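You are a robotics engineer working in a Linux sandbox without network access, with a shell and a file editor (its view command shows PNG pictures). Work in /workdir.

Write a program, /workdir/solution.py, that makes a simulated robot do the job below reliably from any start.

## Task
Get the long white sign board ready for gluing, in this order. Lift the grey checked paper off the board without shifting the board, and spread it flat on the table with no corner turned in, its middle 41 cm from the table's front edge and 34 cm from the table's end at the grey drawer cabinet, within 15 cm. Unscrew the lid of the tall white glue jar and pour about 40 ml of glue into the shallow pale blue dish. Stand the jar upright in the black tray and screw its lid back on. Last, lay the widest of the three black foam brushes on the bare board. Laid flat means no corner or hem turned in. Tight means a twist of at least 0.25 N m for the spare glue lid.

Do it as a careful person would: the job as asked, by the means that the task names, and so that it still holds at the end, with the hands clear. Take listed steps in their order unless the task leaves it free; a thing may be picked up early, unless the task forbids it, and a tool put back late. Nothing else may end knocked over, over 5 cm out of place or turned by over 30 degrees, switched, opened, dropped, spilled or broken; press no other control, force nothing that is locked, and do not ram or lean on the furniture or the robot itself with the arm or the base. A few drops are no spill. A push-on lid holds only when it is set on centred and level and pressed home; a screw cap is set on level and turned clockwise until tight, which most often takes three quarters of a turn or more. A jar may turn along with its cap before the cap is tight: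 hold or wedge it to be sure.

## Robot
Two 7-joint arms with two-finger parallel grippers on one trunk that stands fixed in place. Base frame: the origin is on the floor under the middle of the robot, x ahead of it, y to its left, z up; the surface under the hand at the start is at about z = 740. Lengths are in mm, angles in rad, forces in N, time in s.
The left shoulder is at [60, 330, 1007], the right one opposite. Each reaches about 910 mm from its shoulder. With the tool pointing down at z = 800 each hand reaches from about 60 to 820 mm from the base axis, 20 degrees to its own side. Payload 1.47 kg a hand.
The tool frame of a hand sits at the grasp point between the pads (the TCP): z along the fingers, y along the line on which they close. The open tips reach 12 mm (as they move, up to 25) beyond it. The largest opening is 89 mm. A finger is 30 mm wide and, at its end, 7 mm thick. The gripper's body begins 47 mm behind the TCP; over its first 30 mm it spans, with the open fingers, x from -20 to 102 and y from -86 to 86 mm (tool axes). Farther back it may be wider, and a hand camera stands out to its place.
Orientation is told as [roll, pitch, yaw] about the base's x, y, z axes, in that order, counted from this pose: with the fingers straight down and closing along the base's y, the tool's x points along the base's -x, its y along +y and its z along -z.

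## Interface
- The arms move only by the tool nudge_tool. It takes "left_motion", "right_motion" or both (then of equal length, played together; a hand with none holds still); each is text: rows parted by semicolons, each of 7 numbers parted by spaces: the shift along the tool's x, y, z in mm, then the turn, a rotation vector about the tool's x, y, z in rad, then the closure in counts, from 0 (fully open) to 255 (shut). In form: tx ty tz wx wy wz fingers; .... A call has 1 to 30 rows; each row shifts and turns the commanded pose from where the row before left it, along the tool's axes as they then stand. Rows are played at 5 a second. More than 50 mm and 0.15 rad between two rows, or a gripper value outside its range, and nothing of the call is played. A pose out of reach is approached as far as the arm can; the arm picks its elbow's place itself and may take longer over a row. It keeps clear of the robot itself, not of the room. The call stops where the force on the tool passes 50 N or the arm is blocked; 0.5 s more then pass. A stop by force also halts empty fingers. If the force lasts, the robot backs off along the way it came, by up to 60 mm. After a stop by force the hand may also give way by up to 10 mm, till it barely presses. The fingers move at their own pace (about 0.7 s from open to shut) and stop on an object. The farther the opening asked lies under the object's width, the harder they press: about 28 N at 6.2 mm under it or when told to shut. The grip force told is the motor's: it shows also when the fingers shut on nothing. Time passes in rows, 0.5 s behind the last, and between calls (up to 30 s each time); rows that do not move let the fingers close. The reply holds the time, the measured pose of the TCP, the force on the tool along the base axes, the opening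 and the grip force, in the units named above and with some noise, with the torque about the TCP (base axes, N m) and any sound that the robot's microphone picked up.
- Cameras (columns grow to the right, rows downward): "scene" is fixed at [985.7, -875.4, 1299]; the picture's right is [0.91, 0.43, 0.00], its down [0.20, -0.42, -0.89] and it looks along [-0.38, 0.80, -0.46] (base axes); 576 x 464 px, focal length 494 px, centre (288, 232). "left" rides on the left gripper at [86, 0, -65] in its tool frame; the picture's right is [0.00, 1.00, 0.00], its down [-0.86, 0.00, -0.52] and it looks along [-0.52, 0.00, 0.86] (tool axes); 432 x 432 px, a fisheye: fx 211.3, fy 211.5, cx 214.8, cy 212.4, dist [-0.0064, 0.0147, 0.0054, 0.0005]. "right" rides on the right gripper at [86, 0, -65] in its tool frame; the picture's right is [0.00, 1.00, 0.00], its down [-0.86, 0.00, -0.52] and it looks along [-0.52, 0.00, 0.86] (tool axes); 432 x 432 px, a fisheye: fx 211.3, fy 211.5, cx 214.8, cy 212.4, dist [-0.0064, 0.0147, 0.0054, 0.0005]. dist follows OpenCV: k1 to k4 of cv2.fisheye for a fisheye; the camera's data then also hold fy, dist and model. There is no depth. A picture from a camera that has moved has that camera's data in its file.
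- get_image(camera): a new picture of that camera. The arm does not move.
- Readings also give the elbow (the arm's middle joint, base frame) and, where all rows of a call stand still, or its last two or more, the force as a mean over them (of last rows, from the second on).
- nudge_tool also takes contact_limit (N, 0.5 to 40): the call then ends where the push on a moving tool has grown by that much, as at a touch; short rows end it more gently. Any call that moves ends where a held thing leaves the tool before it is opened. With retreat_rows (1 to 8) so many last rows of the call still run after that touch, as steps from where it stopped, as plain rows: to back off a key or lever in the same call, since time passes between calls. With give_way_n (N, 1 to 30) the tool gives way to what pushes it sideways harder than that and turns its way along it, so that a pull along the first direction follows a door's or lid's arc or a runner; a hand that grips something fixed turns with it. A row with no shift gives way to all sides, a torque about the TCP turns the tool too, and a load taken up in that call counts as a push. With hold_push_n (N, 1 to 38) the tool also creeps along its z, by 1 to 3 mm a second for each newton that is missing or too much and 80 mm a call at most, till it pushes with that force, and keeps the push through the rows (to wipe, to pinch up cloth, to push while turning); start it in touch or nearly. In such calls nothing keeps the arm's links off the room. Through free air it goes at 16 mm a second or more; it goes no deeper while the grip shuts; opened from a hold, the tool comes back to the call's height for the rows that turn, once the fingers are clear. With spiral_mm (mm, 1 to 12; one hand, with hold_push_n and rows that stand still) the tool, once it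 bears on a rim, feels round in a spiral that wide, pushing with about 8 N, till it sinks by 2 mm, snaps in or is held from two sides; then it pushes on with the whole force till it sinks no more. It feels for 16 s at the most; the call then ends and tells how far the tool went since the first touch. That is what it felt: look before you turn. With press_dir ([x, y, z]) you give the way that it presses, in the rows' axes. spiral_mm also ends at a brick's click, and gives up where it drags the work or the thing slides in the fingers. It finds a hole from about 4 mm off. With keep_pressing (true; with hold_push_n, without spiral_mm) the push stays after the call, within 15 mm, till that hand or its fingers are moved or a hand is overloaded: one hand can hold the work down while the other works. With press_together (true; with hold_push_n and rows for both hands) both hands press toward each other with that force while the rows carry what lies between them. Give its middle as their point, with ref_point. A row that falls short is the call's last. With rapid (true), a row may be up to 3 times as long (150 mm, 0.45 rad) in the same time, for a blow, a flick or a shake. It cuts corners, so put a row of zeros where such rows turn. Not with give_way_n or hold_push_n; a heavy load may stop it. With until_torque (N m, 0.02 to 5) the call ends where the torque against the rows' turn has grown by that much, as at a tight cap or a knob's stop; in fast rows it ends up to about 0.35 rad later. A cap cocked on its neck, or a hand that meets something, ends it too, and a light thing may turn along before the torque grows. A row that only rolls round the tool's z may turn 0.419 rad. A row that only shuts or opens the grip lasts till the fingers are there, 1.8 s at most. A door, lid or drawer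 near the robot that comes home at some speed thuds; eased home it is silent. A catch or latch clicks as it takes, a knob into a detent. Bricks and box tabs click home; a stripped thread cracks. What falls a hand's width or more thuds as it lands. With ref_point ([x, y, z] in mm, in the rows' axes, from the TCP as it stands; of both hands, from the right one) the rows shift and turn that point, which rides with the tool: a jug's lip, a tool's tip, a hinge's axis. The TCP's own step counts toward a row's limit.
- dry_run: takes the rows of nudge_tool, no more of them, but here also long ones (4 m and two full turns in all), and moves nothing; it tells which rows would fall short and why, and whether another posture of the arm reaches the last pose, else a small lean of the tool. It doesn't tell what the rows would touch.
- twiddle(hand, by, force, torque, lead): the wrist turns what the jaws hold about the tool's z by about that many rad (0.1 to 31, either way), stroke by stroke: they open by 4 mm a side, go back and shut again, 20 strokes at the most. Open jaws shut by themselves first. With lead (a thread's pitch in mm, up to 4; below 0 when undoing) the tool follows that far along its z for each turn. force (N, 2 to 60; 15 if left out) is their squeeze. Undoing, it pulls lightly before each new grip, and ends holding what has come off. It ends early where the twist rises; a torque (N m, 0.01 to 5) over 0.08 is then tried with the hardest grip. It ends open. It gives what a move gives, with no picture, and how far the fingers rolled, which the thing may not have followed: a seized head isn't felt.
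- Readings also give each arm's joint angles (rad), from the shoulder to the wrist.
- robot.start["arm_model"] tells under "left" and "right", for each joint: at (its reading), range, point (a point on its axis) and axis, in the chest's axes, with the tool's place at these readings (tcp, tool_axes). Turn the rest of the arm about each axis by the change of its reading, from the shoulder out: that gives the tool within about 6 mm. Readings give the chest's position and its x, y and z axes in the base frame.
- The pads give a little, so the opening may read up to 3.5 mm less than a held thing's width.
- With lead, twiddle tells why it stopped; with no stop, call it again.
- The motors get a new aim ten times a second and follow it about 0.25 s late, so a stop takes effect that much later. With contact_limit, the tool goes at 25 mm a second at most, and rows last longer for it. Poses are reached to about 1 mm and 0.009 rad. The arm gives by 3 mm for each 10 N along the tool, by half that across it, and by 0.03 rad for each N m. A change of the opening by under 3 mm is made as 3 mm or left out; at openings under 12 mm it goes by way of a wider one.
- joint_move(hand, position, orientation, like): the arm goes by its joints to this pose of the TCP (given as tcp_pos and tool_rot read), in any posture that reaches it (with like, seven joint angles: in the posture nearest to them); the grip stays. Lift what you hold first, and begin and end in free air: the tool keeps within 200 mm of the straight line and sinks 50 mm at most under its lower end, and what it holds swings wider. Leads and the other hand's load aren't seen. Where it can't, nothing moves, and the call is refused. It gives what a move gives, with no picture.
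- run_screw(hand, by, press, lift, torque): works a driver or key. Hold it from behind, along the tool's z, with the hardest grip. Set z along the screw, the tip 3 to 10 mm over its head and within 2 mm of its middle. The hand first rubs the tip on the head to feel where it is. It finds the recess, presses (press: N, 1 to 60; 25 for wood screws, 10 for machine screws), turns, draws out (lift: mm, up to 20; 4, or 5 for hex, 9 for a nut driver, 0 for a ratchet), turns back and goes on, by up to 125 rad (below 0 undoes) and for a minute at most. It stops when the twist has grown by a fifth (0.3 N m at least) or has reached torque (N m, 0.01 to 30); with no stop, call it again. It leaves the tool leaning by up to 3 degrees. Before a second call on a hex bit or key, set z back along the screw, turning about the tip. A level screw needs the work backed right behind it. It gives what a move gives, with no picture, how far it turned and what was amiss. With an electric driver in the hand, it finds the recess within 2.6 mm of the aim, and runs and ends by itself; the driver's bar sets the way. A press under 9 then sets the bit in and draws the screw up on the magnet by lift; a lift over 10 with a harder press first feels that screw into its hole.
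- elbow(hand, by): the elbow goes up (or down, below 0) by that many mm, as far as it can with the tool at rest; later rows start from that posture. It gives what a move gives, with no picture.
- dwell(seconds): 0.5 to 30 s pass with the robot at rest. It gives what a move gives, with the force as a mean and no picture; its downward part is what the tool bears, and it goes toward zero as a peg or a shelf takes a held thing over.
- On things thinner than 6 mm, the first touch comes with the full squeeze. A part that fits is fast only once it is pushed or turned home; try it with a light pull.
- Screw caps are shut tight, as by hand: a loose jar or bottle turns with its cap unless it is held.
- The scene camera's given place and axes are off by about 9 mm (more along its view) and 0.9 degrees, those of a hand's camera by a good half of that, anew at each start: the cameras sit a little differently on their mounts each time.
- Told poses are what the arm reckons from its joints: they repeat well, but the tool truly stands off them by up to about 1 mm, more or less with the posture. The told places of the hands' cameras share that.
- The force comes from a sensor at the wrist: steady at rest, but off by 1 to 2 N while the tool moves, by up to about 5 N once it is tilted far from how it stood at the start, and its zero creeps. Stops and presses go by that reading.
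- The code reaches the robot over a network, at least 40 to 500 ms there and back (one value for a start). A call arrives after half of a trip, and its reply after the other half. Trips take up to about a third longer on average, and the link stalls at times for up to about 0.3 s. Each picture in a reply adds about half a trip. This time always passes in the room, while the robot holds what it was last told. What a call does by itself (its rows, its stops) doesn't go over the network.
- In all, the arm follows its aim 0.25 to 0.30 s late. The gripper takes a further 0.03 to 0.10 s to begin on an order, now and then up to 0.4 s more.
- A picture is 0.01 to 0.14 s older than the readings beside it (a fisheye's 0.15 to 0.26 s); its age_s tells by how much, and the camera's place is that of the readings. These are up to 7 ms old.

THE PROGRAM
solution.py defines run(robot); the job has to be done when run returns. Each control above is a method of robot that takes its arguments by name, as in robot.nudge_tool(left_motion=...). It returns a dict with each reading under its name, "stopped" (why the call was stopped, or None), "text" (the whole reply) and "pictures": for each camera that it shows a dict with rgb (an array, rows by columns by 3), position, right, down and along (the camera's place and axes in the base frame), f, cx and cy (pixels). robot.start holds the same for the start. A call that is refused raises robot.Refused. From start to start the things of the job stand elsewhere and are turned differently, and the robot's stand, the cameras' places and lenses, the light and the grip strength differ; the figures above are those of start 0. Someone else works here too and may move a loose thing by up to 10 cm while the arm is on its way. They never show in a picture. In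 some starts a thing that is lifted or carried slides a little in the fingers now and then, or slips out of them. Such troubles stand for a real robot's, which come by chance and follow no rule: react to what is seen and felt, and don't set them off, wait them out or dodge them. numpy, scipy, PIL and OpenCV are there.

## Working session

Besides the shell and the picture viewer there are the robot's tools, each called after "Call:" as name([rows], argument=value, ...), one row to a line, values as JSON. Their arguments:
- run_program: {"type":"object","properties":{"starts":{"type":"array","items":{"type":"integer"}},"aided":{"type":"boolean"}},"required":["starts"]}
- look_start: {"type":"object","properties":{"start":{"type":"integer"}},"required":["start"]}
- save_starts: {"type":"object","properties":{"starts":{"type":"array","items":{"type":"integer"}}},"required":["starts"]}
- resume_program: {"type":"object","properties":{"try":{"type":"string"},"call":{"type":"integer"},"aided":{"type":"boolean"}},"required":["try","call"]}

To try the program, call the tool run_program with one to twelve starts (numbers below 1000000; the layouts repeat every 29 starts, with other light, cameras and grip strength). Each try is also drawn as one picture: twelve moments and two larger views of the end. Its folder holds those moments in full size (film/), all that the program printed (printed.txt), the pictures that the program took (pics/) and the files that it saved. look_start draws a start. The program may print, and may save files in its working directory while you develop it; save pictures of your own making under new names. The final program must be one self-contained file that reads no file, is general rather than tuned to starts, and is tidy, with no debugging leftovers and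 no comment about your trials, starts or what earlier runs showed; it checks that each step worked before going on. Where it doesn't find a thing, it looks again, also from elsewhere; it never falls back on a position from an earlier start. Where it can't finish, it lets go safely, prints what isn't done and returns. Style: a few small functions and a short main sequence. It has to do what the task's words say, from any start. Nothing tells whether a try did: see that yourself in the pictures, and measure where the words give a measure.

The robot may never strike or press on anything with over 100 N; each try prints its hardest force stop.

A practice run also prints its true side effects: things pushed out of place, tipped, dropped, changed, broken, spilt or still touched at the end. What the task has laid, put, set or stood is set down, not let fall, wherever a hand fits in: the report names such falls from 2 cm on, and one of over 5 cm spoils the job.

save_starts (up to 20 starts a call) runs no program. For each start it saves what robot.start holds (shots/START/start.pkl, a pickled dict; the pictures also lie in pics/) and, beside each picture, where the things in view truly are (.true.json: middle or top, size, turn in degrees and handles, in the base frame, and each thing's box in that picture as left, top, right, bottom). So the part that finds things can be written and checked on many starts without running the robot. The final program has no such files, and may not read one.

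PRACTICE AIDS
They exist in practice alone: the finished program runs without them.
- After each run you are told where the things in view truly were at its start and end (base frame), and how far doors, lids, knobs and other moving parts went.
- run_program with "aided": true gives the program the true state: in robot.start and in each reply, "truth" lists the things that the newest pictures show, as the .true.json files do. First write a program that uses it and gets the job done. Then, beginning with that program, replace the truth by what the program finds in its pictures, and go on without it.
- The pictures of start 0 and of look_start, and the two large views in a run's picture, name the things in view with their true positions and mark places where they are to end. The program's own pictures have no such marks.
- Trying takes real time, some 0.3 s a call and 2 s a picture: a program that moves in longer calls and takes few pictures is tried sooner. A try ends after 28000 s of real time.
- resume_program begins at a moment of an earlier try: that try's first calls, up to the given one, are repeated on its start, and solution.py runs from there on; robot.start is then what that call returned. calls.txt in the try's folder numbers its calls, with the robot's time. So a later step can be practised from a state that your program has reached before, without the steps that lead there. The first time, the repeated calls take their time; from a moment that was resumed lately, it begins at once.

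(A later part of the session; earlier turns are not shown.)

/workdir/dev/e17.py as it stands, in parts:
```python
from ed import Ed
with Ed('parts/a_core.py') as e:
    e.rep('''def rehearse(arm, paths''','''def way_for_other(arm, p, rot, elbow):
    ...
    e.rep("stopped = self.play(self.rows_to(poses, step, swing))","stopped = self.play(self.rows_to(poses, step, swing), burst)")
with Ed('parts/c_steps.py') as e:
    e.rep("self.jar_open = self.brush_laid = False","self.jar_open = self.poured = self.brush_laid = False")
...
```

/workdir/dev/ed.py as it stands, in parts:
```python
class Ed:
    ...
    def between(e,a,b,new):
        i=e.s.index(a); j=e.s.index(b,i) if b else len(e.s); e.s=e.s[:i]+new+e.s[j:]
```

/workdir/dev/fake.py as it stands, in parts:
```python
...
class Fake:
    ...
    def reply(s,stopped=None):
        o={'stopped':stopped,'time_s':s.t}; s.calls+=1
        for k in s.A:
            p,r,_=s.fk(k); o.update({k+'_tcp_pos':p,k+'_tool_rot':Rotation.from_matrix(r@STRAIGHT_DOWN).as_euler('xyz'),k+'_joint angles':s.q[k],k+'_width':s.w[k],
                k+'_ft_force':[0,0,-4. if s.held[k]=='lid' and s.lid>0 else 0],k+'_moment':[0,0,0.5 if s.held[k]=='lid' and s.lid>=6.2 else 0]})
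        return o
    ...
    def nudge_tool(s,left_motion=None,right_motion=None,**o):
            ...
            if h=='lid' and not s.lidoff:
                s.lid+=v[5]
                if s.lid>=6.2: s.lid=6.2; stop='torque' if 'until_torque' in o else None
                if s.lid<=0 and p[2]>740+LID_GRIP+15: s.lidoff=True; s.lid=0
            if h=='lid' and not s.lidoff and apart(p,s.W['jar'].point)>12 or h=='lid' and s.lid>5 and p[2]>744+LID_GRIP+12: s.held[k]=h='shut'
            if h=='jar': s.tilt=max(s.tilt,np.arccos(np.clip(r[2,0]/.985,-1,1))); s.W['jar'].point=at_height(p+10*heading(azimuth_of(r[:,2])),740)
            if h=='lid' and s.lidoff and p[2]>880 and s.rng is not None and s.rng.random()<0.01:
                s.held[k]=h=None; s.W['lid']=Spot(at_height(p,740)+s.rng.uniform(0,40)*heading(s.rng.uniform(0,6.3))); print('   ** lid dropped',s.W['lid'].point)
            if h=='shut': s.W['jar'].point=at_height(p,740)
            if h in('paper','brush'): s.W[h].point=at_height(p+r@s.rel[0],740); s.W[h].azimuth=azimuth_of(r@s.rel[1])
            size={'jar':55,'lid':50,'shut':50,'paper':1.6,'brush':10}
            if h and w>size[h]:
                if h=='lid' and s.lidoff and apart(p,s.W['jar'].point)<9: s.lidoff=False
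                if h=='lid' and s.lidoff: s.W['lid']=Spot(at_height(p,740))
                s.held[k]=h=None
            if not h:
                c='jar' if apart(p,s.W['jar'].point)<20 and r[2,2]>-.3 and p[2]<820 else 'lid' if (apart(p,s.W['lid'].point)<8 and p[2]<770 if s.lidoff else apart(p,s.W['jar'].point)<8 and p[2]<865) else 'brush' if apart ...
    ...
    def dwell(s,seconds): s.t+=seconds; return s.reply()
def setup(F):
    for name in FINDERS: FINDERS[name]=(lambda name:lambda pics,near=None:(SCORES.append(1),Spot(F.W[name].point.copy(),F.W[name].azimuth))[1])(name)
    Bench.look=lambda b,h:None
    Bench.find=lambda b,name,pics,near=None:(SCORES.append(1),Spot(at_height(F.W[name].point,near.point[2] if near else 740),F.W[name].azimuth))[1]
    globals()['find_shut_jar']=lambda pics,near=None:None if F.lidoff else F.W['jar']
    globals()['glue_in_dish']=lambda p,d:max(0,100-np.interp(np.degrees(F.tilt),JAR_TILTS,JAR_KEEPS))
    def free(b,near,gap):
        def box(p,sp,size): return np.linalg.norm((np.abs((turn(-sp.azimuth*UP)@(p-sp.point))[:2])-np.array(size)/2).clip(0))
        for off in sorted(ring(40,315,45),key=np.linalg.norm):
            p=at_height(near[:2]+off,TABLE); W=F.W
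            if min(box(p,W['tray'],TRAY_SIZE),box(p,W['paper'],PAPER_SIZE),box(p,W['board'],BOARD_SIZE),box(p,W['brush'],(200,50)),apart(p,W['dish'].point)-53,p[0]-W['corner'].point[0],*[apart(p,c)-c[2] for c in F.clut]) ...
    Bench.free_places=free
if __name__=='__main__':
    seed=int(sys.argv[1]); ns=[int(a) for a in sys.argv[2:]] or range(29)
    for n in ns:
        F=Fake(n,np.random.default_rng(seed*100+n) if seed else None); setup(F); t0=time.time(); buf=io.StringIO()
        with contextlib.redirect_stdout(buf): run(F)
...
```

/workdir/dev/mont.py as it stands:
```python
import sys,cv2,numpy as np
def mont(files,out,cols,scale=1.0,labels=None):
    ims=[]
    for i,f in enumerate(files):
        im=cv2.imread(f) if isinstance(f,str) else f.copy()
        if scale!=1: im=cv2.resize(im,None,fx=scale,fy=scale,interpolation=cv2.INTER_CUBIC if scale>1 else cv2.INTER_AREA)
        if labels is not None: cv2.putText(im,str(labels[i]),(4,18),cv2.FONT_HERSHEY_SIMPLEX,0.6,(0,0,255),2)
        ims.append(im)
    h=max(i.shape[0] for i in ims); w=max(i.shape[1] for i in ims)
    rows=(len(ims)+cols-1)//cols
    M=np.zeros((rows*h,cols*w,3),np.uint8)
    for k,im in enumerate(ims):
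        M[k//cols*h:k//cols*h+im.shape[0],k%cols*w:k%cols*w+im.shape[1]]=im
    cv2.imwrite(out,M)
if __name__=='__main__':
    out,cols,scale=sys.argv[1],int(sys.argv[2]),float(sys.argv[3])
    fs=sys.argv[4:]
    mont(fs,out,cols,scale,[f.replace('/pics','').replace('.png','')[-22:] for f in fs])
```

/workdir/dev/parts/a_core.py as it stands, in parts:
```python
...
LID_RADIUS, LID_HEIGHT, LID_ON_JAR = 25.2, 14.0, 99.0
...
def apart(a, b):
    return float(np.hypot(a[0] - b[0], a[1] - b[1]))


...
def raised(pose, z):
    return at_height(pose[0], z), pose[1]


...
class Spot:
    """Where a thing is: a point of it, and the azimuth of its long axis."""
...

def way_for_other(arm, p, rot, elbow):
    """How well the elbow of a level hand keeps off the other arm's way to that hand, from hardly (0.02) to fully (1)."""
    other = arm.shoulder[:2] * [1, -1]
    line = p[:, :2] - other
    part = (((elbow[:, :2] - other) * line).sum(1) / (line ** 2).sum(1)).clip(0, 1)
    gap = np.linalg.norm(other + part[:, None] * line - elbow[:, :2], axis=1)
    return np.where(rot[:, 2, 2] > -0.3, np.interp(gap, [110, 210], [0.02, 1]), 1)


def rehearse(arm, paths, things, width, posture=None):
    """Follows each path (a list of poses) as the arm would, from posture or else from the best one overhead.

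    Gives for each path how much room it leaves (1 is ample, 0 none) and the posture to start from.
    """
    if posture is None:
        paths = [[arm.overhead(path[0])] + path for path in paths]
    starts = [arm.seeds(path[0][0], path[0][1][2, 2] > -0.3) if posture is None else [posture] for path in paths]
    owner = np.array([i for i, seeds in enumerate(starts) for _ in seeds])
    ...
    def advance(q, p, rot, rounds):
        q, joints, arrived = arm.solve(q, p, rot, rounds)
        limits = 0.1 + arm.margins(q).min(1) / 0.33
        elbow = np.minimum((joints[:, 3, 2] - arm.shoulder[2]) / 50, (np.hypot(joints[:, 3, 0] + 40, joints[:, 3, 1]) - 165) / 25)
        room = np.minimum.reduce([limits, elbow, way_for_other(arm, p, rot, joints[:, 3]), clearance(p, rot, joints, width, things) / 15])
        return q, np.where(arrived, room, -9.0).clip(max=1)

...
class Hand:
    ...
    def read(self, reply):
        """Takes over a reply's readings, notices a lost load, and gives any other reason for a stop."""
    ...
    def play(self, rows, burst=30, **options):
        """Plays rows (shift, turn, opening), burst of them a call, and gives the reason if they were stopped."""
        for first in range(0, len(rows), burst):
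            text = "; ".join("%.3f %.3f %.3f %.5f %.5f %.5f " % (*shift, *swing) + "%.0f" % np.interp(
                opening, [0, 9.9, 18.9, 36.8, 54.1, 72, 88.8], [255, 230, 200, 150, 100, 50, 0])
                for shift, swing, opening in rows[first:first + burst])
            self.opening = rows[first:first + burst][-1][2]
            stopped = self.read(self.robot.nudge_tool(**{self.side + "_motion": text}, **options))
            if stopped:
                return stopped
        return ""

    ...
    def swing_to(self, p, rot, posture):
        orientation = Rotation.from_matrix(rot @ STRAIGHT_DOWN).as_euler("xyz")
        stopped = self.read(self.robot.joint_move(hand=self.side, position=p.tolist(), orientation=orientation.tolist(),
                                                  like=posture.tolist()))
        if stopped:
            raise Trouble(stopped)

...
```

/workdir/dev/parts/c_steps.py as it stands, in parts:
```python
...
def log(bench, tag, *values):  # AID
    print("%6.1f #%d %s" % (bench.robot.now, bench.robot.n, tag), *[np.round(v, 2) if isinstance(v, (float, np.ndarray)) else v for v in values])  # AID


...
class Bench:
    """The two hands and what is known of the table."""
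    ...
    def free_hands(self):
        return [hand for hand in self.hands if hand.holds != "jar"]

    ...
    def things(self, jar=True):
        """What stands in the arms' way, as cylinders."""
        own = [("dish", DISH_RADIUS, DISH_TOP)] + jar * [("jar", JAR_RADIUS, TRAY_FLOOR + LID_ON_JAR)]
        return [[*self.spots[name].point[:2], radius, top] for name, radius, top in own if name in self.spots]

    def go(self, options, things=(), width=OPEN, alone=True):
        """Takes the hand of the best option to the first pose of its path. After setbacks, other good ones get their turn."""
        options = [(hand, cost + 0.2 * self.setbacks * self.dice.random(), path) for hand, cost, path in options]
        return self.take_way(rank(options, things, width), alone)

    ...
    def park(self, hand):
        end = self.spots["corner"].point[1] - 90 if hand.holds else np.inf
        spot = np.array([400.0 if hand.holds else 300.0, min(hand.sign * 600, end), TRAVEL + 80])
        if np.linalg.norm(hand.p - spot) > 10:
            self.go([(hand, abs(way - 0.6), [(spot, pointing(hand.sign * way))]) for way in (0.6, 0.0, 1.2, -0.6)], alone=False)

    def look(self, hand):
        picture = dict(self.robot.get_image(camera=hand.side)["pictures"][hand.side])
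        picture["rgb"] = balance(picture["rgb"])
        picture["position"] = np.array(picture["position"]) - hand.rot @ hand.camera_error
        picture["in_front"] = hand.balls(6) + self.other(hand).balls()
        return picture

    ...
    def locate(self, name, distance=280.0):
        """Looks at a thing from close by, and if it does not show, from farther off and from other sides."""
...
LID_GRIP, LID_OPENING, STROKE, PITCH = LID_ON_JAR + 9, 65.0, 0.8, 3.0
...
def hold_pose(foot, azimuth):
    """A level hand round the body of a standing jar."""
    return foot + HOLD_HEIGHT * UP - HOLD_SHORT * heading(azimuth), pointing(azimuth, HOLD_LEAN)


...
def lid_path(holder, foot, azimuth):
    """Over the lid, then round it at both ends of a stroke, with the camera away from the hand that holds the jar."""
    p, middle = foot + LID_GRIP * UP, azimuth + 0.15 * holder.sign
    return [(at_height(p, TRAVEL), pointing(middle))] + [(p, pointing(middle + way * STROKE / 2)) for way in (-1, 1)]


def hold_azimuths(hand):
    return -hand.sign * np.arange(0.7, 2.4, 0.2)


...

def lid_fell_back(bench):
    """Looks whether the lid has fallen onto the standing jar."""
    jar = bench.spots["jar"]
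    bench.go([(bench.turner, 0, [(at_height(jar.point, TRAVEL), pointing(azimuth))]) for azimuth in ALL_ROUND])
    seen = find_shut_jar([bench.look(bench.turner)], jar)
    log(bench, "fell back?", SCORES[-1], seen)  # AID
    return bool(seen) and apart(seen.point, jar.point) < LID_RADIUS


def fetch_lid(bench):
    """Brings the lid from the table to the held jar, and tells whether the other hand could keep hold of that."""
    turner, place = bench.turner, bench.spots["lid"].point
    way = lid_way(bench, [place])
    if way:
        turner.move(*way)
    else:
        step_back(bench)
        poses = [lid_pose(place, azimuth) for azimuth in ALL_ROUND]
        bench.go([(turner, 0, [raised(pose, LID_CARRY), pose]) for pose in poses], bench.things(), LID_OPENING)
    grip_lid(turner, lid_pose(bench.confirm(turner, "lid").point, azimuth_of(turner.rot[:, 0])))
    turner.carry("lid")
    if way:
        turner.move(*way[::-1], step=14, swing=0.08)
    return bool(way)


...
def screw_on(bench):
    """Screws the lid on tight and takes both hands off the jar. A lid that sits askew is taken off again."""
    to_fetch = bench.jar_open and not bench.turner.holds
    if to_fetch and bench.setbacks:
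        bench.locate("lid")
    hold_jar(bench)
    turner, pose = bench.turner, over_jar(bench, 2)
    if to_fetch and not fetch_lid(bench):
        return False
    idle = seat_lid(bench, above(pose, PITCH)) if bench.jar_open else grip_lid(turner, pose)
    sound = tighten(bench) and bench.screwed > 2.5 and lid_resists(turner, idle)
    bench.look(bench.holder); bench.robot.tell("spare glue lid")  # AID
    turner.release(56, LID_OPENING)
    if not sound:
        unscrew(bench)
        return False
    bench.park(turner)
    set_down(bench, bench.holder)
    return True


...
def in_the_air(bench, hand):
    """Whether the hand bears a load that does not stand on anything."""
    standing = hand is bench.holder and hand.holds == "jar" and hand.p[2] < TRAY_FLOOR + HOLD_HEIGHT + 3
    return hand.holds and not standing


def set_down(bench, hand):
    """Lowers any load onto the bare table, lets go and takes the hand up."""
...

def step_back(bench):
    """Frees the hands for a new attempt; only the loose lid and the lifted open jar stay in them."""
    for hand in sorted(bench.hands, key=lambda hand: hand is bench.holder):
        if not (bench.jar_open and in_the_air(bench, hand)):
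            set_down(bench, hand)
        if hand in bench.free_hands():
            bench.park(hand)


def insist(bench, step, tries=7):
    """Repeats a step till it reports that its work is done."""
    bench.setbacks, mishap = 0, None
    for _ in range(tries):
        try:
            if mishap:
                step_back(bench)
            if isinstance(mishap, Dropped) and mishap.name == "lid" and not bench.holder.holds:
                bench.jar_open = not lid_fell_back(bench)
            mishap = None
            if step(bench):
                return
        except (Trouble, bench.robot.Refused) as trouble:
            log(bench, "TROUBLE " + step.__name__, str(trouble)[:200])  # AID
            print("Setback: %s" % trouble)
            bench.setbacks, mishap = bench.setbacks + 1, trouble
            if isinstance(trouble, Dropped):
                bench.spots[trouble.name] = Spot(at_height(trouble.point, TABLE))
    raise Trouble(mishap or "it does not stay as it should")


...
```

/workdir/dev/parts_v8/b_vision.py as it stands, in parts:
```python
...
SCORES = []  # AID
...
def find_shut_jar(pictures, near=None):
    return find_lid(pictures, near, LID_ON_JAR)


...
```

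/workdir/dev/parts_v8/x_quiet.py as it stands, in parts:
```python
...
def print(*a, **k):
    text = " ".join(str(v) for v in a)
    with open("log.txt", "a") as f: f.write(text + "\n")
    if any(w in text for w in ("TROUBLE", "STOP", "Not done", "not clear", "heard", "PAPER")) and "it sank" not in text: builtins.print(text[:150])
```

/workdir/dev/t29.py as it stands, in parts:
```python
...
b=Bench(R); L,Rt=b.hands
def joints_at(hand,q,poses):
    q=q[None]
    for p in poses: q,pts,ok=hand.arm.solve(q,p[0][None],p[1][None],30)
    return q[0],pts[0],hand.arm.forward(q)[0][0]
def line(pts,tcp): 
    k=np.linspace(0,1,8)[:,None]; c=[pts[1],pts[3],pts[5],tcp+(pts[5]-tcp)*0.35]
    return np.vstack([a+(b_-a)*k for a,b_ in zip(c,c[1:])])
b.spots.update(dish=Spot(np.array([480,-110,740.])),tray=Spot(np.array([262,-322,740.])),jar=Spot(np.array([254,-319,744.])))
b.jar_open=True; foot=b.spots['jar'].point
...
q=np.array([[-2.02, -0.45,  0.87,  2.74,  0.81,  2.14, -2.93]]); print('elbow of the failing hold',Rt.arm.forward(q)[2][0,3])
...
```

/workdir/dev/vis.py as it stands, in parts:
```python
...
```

```bash
cd /workdir/dev; cat > t30.py <<'EOF'
exec(open('t29.py').read().split("b.spots.update")[0])
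b.spots.update(dish=Spot(np.array([480,-110,740.])),tray=Spot(np.array([262,-322,740.])),jar=Spot(np.array([254,-319,744.]))); b.poured=True; b.jar_open=True; foot=b.spots['jar'].point
def down(h,q,az):
    take=hold_pose(foot,az); return joints_at(h,q,[raised(take,z) for z in np.linspace(970,take[0][2],8)])
def rep(q,az):
    qh,ph,th=down(Rt,q,az); path=lid_path(Rt,foot,az); r2,q2=rehearse(L.arm,[path],b.things(jar=False),LID_OPENING); ds=[]
    for k in (1,2):
        qt,pt,tt=joints_at(L,q2[0],path[:k]); ds.append(np.linalg.norm(line(ph,th)[4:16,None]-line(pt,tt)[None],axis=2).min())
    print(round(az,1),q,'->',qh,'elbow',ph[3].round(),'gap',np.round(ds),r2)
rep(np.array([-2.02, -0.45,  0.87,  2.74,  0.81,  2.14, -2.93]),1.3)
rep(np.array([-1.24, -0.18,  0.24,  2.66,  0.69,  1.95, -2.77]),1.5)
for az in hold_azimuths(Rt)[1:6]:
    take=hold_pose(foot,az); room,q=rehearse(Rt.arm,[[take]],b.things(jar=False),56); print(room,end=' '); rep(q[0],az)
EOF
python3 t30.py; cd /workdir/runs/069_start204; python3 /workdir/dev/mont.py /workdir/v/a.png 2 1 film/08*.png film/09*.png pics/157_left.png pics/160_left.png
```

```text
1.3 [-2.02 -0.45  0.87  2.74  0.81  2.14 -2.93] -> [-2.02  0.58  0.82  2.75  0.46  1.17 -2.78] elbow [  13. -519. 1232.] gap [264. 265.] [0.65]
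1.5 [-1.24 -0.18  0.24  2.66  0.69  1.95 -2.77] -> [-1.21  0.44  0.25  2.61  0.64  1.41 -2.99] elbow [ 133. -484. 1251.] gap [201. 221.] [0.34]
[0.02] 0.9 [-2.08 -0.76  0.61  2.99  0.89  2.25 -2.86] -> [-2.24  0.45  0.77  2.95  0.69  1.08 -3.  ] elbow [ -11. -480. 1254.] gap [264. 257.] [0.8]
[0.02] 1.1 [-2.07 -0.61  0.78  2.86  0.87  2.2  -2.92] -> [-2.18  0.54  0.83  2.86  0.55  1.1  -2.86] elbow [ -11. -500. 1241.] gap [269. 261.] [0.72]
[0.11] 1.3 [-1.32 -0.31  0.18  2.78  0.75  1.94 -2.74] -> [-1.29  0.39  0.22  2.72  0.74  1.37 -3.05] elbow [ 115. -480. 1258.] gap [207. 227.] [0.65]
[0.29] 1.5 [-1.24 -0.18  0.24  2.66  0.69  1.95 -2.77] -> [-1.21  0.44  0.25  2.61  0.64  1.41 -2.99] elbow [ 133. -484. 1251.] gap [201. 221.] [0.34]
[0.44] 1.7 [-1.16 -0.08  0.3   2.54  0.62  1.97 -2.78] -> [-1.12  0.49  0.29  2.51  0.54  1.46 -2.94] elbow [ 153. -487. 1242.] gap [191. 208.] [-0.59]
```

View /workdir/v/a.png

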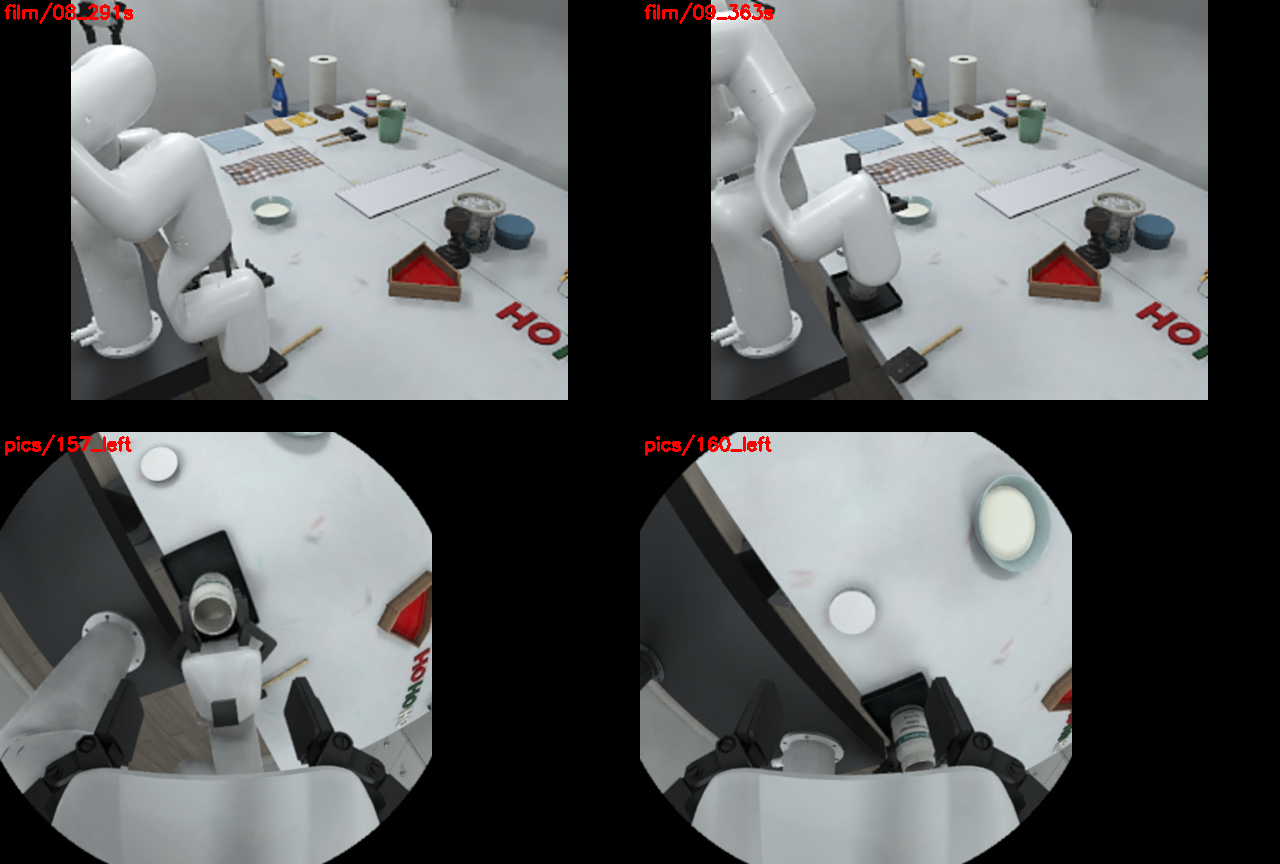

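```bash
cd /workdir/dev; cat > e18.py <<'EOF'
from ed import Ed
with Ed('parts/a_core.py') as e:
    e.between('def way_for_other','def rehearse(arm, paths','')
    e.rep("way_for_other(arm, p, rot, joints[:, 3]), ","")
with Ed('parts/c_steps.py') as e:
    e.between('def lid_fell_back','def fetch_lid','''def trace_lid(bench):
    """Looks whether the dropped lid has fallen back onto the standing jar, or else where it lies."""
    jar = bench.spots["jar"]
    bench.go([(bench.turner, 0, lid_path(bench.holder, jar.point, azimuth)[:1]) for azimuth in hold_azimuths(bench.holder)])
    seen = find_shut_jar([bench.look(bench.turner)], jar)
    log(bench, "fell back?", SCORES[-1], seen)  # AID
    bench.jar_open = not seen or apart(seen.point, jar.point) > LID_RADIUS
    if bench.jar_open:
        bench.locate("lid")


''')
    e.rep("    if to_fetch and bench.setbacks:\n","    if to_fetch and bench.setbacks > 1:\n")
    e.between('def step_back','def insist','''def step_back(bench, keep_jar=False):
    """Frees the hands for a new attempt; the loose lid and the lifted open jar stay in them, and if told the standing one."""
    for hand in sorted(bench.hands, key=lambda hand: hand is bench.holder):
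        if not (bench.jar_open if in_the_air(bench, hand) else keep_jar and hand.holds):
            set_down(bench, hand)
        if hand in bench.free_hands():
            bench.park(hand)


''')
    e.rep('''                step_back(bench)
            if isinstance(mishap, Dropped) and mishap.name == "lid" and not bench.holder.holds:
                bench.jar_open = not lid_fell_back(bench)
''','''                step_back(bench, keep_jar=bench.setbacks < 2)
            if isinstance(mishap, Dropped) and mishap.name == "lid" and not in_the_air(bench, bench.holder):
                trace_lid(bench)
''')
    e.rep("def insist(bench, step, tries=7):","def insist(bench, step, tries=8):")
s=open('fake.py').read()
s=s.replace("            if h=='shut': s.W","""            if h=='jar' and s.lidoff and s.tilt<0.3 and p[2]>845 and s.rng is not None and not hasattr(s,'js') and apart(p,s.W['dish'].point)>95 and s.rng.random()<0.06:
                s.js=1; s.held[k]=h=None; s.w[k]=43; print('   ** jar dropped',s.W['jar'].point); return s.reply()
            if h=='shut': s.W""")
s=s.replace("    Bench.free_places=free","""    Bench.free_places=free
    if F.rng is not None and F.rng.random()<0.4:
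        once=[1]
        globals()['stand_options']=lambda b,t:(once.pop() and []) if once else SO(b,t)
    else: globals()['stand_options']=SO""").replace("def setup(F):","SO=stand_options\ndef setup(F):")
s=s.replace("p[0]-W['corner'].point[0],","p[0]-W['corner'].point[0],apart(p,W['lid'].point)-53 if 'lid' in W else 999,")
open('fake.py','w').write(s)
EOF
PYTHONPATH=. python3 e18.py && sed -n '/^def rehearse/,/^def rank/p' parts/a_core.py | head -30 | grep -n "way_for\|def " ; sed -n '/^def in_the_air/,/^def let_go/p' parts/c_steps.py; bash build.sh dev; KEYS="TROUBLE" bash fk.sh 3 2000 > /tmp/s3.txt; grep -c . /tmp/s3.txt; grep "Not done\|not clear\|Error" /tmp/s3.txt | cut -c1-700; grep -o "TROUBLE [^|]*" /tmp/s3.txt | sort | uniq -c | sort -rn
```

```text
1:def rehearse(arm, paths, things, width, posture=None):
14:    def advance(q, p, rot, rounds):
def in_the_air(bench, hand):
    """Whether the hand bears a load that does not stand on anything."""
    standing = hand is bench.holder and hand.holds == "jar" and hand.p[2] < TRAY_FLOOR + HOLD_HEIGHT + 3
    return hand.holds and not standing


def set_down(bench, hand):
    """Lowers any load onto the bare table, lets go and takes the hand up."""
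    if in_the_air(bench, hand):
        place = next(bench.free_places(hand.p, 40), hand.p)
        hand.move((at_height(place, hand.p[2]), hand.rot), step=14)
        hand.touch(raised(hand.pose, TABLE + 15), 2)
        bench.spots[hand.holds] = Spot(at_height(place, TABLE))
    if hand.width > 0.7 and hand.p[2] < TRAVEL - 25:
        hand.release(*np.linspace(hand.width + 4, min(hand.width + 34, OPEN), 4))
    hand.rise()


def step_back(bench, keep_jar=False):
    """Frees the hands for a new attempt; the loose lid and the lifted open jar stay in them, and if told the standing one."""
    for hand in sorted(bench.hands, key=lambda hand: hand is bench.holder):
        if not (bench.jar_open if in_the_air(bench, hand) else keep_jar and hand.holds):
            set_down(bench, hand)
        if hand in bench.free_hands():
            bench.park(hand)


def insist(bench, step, tries=8):
    """Repeats a step till it reports that its work is done."""
    bench.setbacks, mishap = 0, None
    for _ in range(tries):
        try:
            if mishap:
                step_back(bench, keep_jar=bench.setbacks < 2)
            if isinstance(mishap, Dropped) and mishap.name == "lid" and not in_the_air(bench, bench.holder):
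                trace_lid(bench)
            mishap = None
            if step(bench):
                return
        except (Trouble, bench.robot.Refused) as trouble:
            log(bench, "TROUBLE " + step.__name__, str(trouble)[:200])  # AID
            print("Setback: %s" % trouble)
            bench.setbacks, mishap = bench.setbacks + 1, trouble
            if isinstance(trouble, Dropped):
                bench.spots[trouble.name] = Spot(at_height(trouble.point, TABLE))
    raise Trouble(mishap or "it does not stay as it should")


def let_go(bench):
29
2 | t682 calls 303 cpu19 gap90 |  | TROUBLE pour the jar slipped out of the fingers | TROUBLE stand_jar the tray has been moved | TROUBLE screw_on the lid slipped out of the fingers | TROUBLE screw_on no arm has a clear way there | Not done (no arm has a clear way there): screw the lid on, lay the brush on the board.
8 | t646 calls 288 cpu16 gap72 |  | TROUBLE pour the jar slipped out of the fingers | TROUBLE screw_on the lid slipped out of the fingers | TROUBLE screw_on no arm has a clear way there | Not done (no arm has a clear way there): screw the lid on, lay the brush on the board.
12 | t634 calls 279 cpu11 gap66 |  | TROUBLE open_jar the jar is not where it was | TROUBLE stand_jar the tray has been moved | TROUBLE screw_on the lid slipped out of the fingers | TROUBLE screw_on no arm has a clear way there | Not done (no arm has a clear way there): screw the lid on, lay the brush on the board.
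     15 TROUBLE pour the jar slipped out of the fingers 
     12 TROUBLE stand_jar the tray has been moved
     12 TROUBLE open_jar the jar is not where it was 
     10 TROUBLE pour the dish has been moved 
      7 TROUBLE stand_jar the tray has been moved 
      6 TROUBLE stand_jar the jar has no clear way to the tray 
      6 TROUBLE open_jar the lid slipped out of the fingers 
      5 TROUBLE screw_on the lid slipped out of the fingers
      4 TROUBLE stand_jar the jar has no clear way to the tray
      4 TROUBLE screw_on the lid slipped out of the fingers 
      3 TROUBLE screw_on no arm has a clear way there 
      2 TROUBLE pour the dish has been moved
      1 TROUBLE stand_jar the jar does not come to stand
      1 TROUBLE screw_on no arm has a clear way there
      1 TROUBLE pour no glue shows in the dish 
```

```bash
cd /workdir/dev; for n in 2 8 12; do python3 fake.py 3 $n | grep -v "glance\|pull\|puddle\|Setback\|calibrated" | tail -22 | cut -c1-150; echo; done; grep "no glue" /tmp/s3.txt | cut -c1-300
```

```text
 346.3 #163 lid way 24 0
 359.5 #169 TROUBLE screw_on no arm has a clear way there
 371.1 #174 hold plan right 0.6 1.7 [0. 0. 0.]
 399.1 #185 lid way 24 0
 412.3 #191 TROUBLE screw_on no arm has a clear way there
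 420.9 #195 hold plan left 0.27 -1.7 [0. 0. 0.]
 451.7 #207 lid way 24 0
 464.9 #213 TROUBLE screw_on no arm has a clear way there
 476.5 #218 hold plan right 0.71 1.7 [0. 0. 0.]
 504.5 #229 lid way 24 0
 517.7 #235 TROUBLE screw_on no arm has a clear way there
 529.3 #240 hold plan left 0.27 -1.7 [0. 0. 0.]
 557.1 #251 lid way 24 0
 570.3 #257 TROUBLE screw_on no arm has a clear way there
 581.9 #262 hold plan right 0.71 1.7 [0. 0. 0.]
 612.9 #274 lid way 24 0
 626.1 #280 TROUBLE screw_on no arm has a clear way there
 637.9 #285 hold plan left 0.27 -1.7 [0. 0. 0.]
 668.7 #297 lid way 24 0
 681.9 #303 TROUBLE screw_on no arm has a clear way there
Not done (no arm has a clear way there): screw the lid on, lay the brush on the board.
2 | t682 calls 303 cpu21 gap90 |  | hold plan right 0.36 0.9 [45. 90.  0.] | TROUBLE pour the jar slipped out of the fingers | hold plan right 0.74 0.

 308.7 #144 lid way 24 0
 321.9 #150 TROUBLE screw_on no arm has a clear way there
 333.5 #155 hold plan left 1.0 -1.7 [0. 0. 0.]
 361.5 #166 lid way 24 0
 374.7 #172 TROUBLE screw_on no arm has a clear way there
 383.3 #176 hold plan right 1.0 1.5 [0. 0. 0.]
 416.9 #190 lid way 24 0
 430.1 #196 TROUBLE screw_on no arm has a clear way there
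 438.7 #200 hold plan left 1.0 -1.7 [0. 0. 0.]
 466.7 #211 lid way 24 0
 479.9 #217 TROUBLE screw_on no arm has a clear way there
 488.5 #221 hold plan right 0.78 1.5 [0. 0. 0.]
 521.9 #235 lid way 24 0
 535.1 #241 TROUBLE screw_on no arm has a clear way there
 546.7 #246 hold plan left 1.0 -1.5 [0. 0. 0.]
 574.7 #257 lid way 24 0
 587.9 #263 TROUBLE screw_on no arm has a clear way there
 599.5 #268 hold plan right 0.91 1.3 [0. 0. 0.]
 632.7 #282 lid way 24 0
 645.9 #288 TROUBLE screw_on no arm has a clear way there
Not done (no arm has a clear way there): screw the lid on, lay the brush on the board.
8 | t646 calls 288 cpu12 gap72 |  | hold plan left 0.61 -1.7 [0. 0. 0.] | TROUBLE pour the jar slipped out of the fingers | hold plan left 0.76 -2.3 [

 298.3 #139 lid way 24 0
 311.5 #145 TROUBLE screw_on no arm has a clear way there
 320.1 #149 hold plan left 0.83 -1.7 [0. 0. 0.]
 348.1 #160 lid way 24 0
 361.3 #166 TROUBLE screw_on no arm has a clear way there
 372.9 #171 hold plan right 0.49 1.7 [0. 0. 0.]
 403.9 #183 lid way 24 0
 417.1 #189 TROUBLE screw_on no arm has a clear way there
 428.7 #194 hold plan left 0.83 -1.7 [0. 0. 0.]
 456.7 #205 lid way 24 0
 469.9 #211 TROUBLE screw_on no arm has a clear way there
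 481.5 #216 hold plan right 0.49 1.7 [0. 0. 0.]
 512.5 #228 lid way 24 0
 525.7 #234 TROUBLE screw_on no arm has a clear way there
 537.3 #239 hold plan left 0.88 -1.9 [0. 0. 0.]
 568.3 #251 lid way 24 0
 581.5 #257 TROUBLE screw_on no arm has a clear way there
 593.1 #262 hold plan right 0.49 1.7 [0. 0. 0.]
 621.1 #273 lid way 24 0
 634.3 #279 TROUBLE screw_on no arm has a clear way there
Not done (no arm has a clear way there): screw the lid on, lay the brush on the board.
12 | t634 calls 279 cpu11 gap66 |  | hold plan left 0.45 -1.7 [0. 0. 0.] | TROUBLE open_jar the jar is not where it was | hold plan left 0.76 -1.7 [0.

10 | t798 calls 278 cpu12 gap26 | ('left', None, array([445., -33., 830.])) | TROUBLE pour the jar slipped out of the fingers | TROUBLE pour no glue shows in the dish | TROUBLE stand_jar the tray has been moved
```

```bash
cd /workdir/runs; python3 - <<'EOF'
import sys,glob,cv2; sys.path.insert(0,'/workdir/dev')
from mont import mont
fs=[]
for s in (212,213,203):
    p=sorted(f for f in glob.glob('069_start%d/pics/*.png'%s) if 'scene' not in f); fs+=p[-1:]
for s in (212,213,203):
    p=sorted(f for f in glob.glob('069_start%d/pics/*.png'%s) if 'scene' not in f); fs+=p[-2:-1]
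mont(fs,'/workdir/v/a.png',3,1.1,[f[9:] for f in fs])
EOF
cat 069_start213/printed.txt; sed 's/nudge_tool/n/; s/joint_move/J/; s/get_image/IMG/' 069_start213/calls.txt | sed -n '14,36p;185,214p' | tr '\n' ';'
```

```text
14 34.6 s J;15 35.0 s IMG;16 39.5 s J;17 41.2 s n;18 41.6 s IMG;19 43.7 s n;20 45.4 s n;21 54.3 s n;22 57.5 s n;23 58.6 s n;24 65.5 s n;25 66.6 s n;26 68.4 s n;27 70.8 s n;28 72.8 s n;29 75.3 s n;30 77.0 s n;31 80.2 s J;32 82.5 s J;33 82.9 s IMG;34 86.6 s J;35 89.0 s J;36 90.2 s n;185 420.9 s J;186 423.4 s J;187 423.7 s IMG;188 429.4 s J;189 430.5 s n;190 430.8 s IMG;191 433.8 s n;192 435.4 s J;193 436.9 s n;194 437.3 s IMG;195 440.4 s n;196 442.1 s n;197 444.5 s n;198 447.7 s n;199 449.4 s n;200 452.7 s J;201 455.4 s n;202 459.1 s n;203 461.2 s n;204 463.3 s n;205 466.5 s n;206 468.2 s n;207 469.8 s J;208 470.2 s IMG;209 475.1 s J;210 476.4 s n;211 476.8 s IMG;212 479.8 s n;213 481.3 s n;214 484.4 s J;
```

View /workdir/v/a.png

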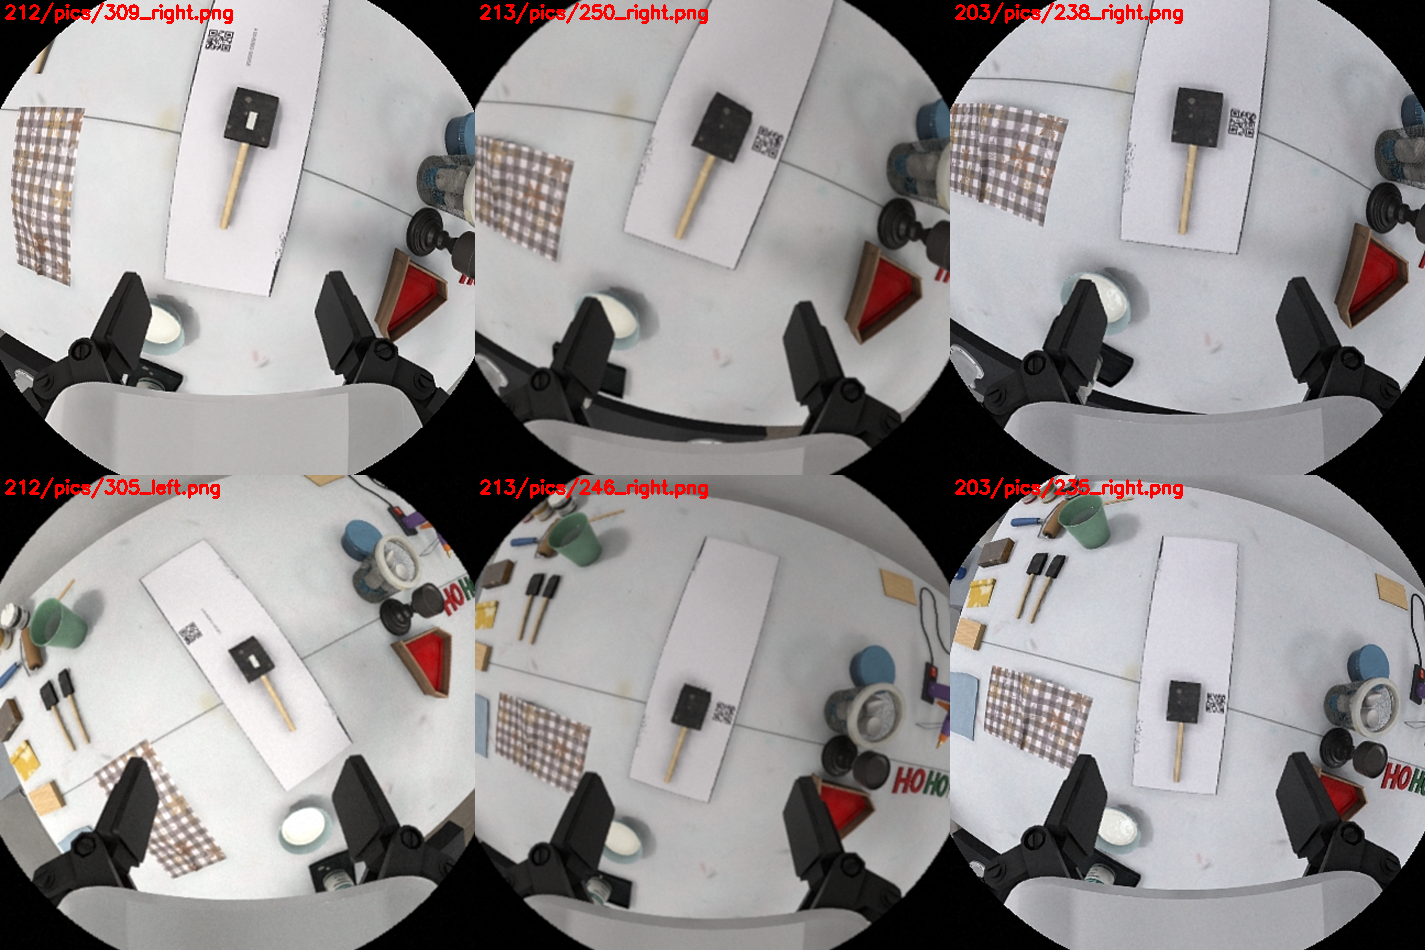

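```bash
cd /workdir/dev; python3 final.py; cp ../solution.py final_b.py
```

```text
unused top ['run']
unused attrs set()
UNDEFINED move {'burst', 'within', 'step', 'swing'}
unused local find_corner {'near'}
1448 lines; longest 153 []
```

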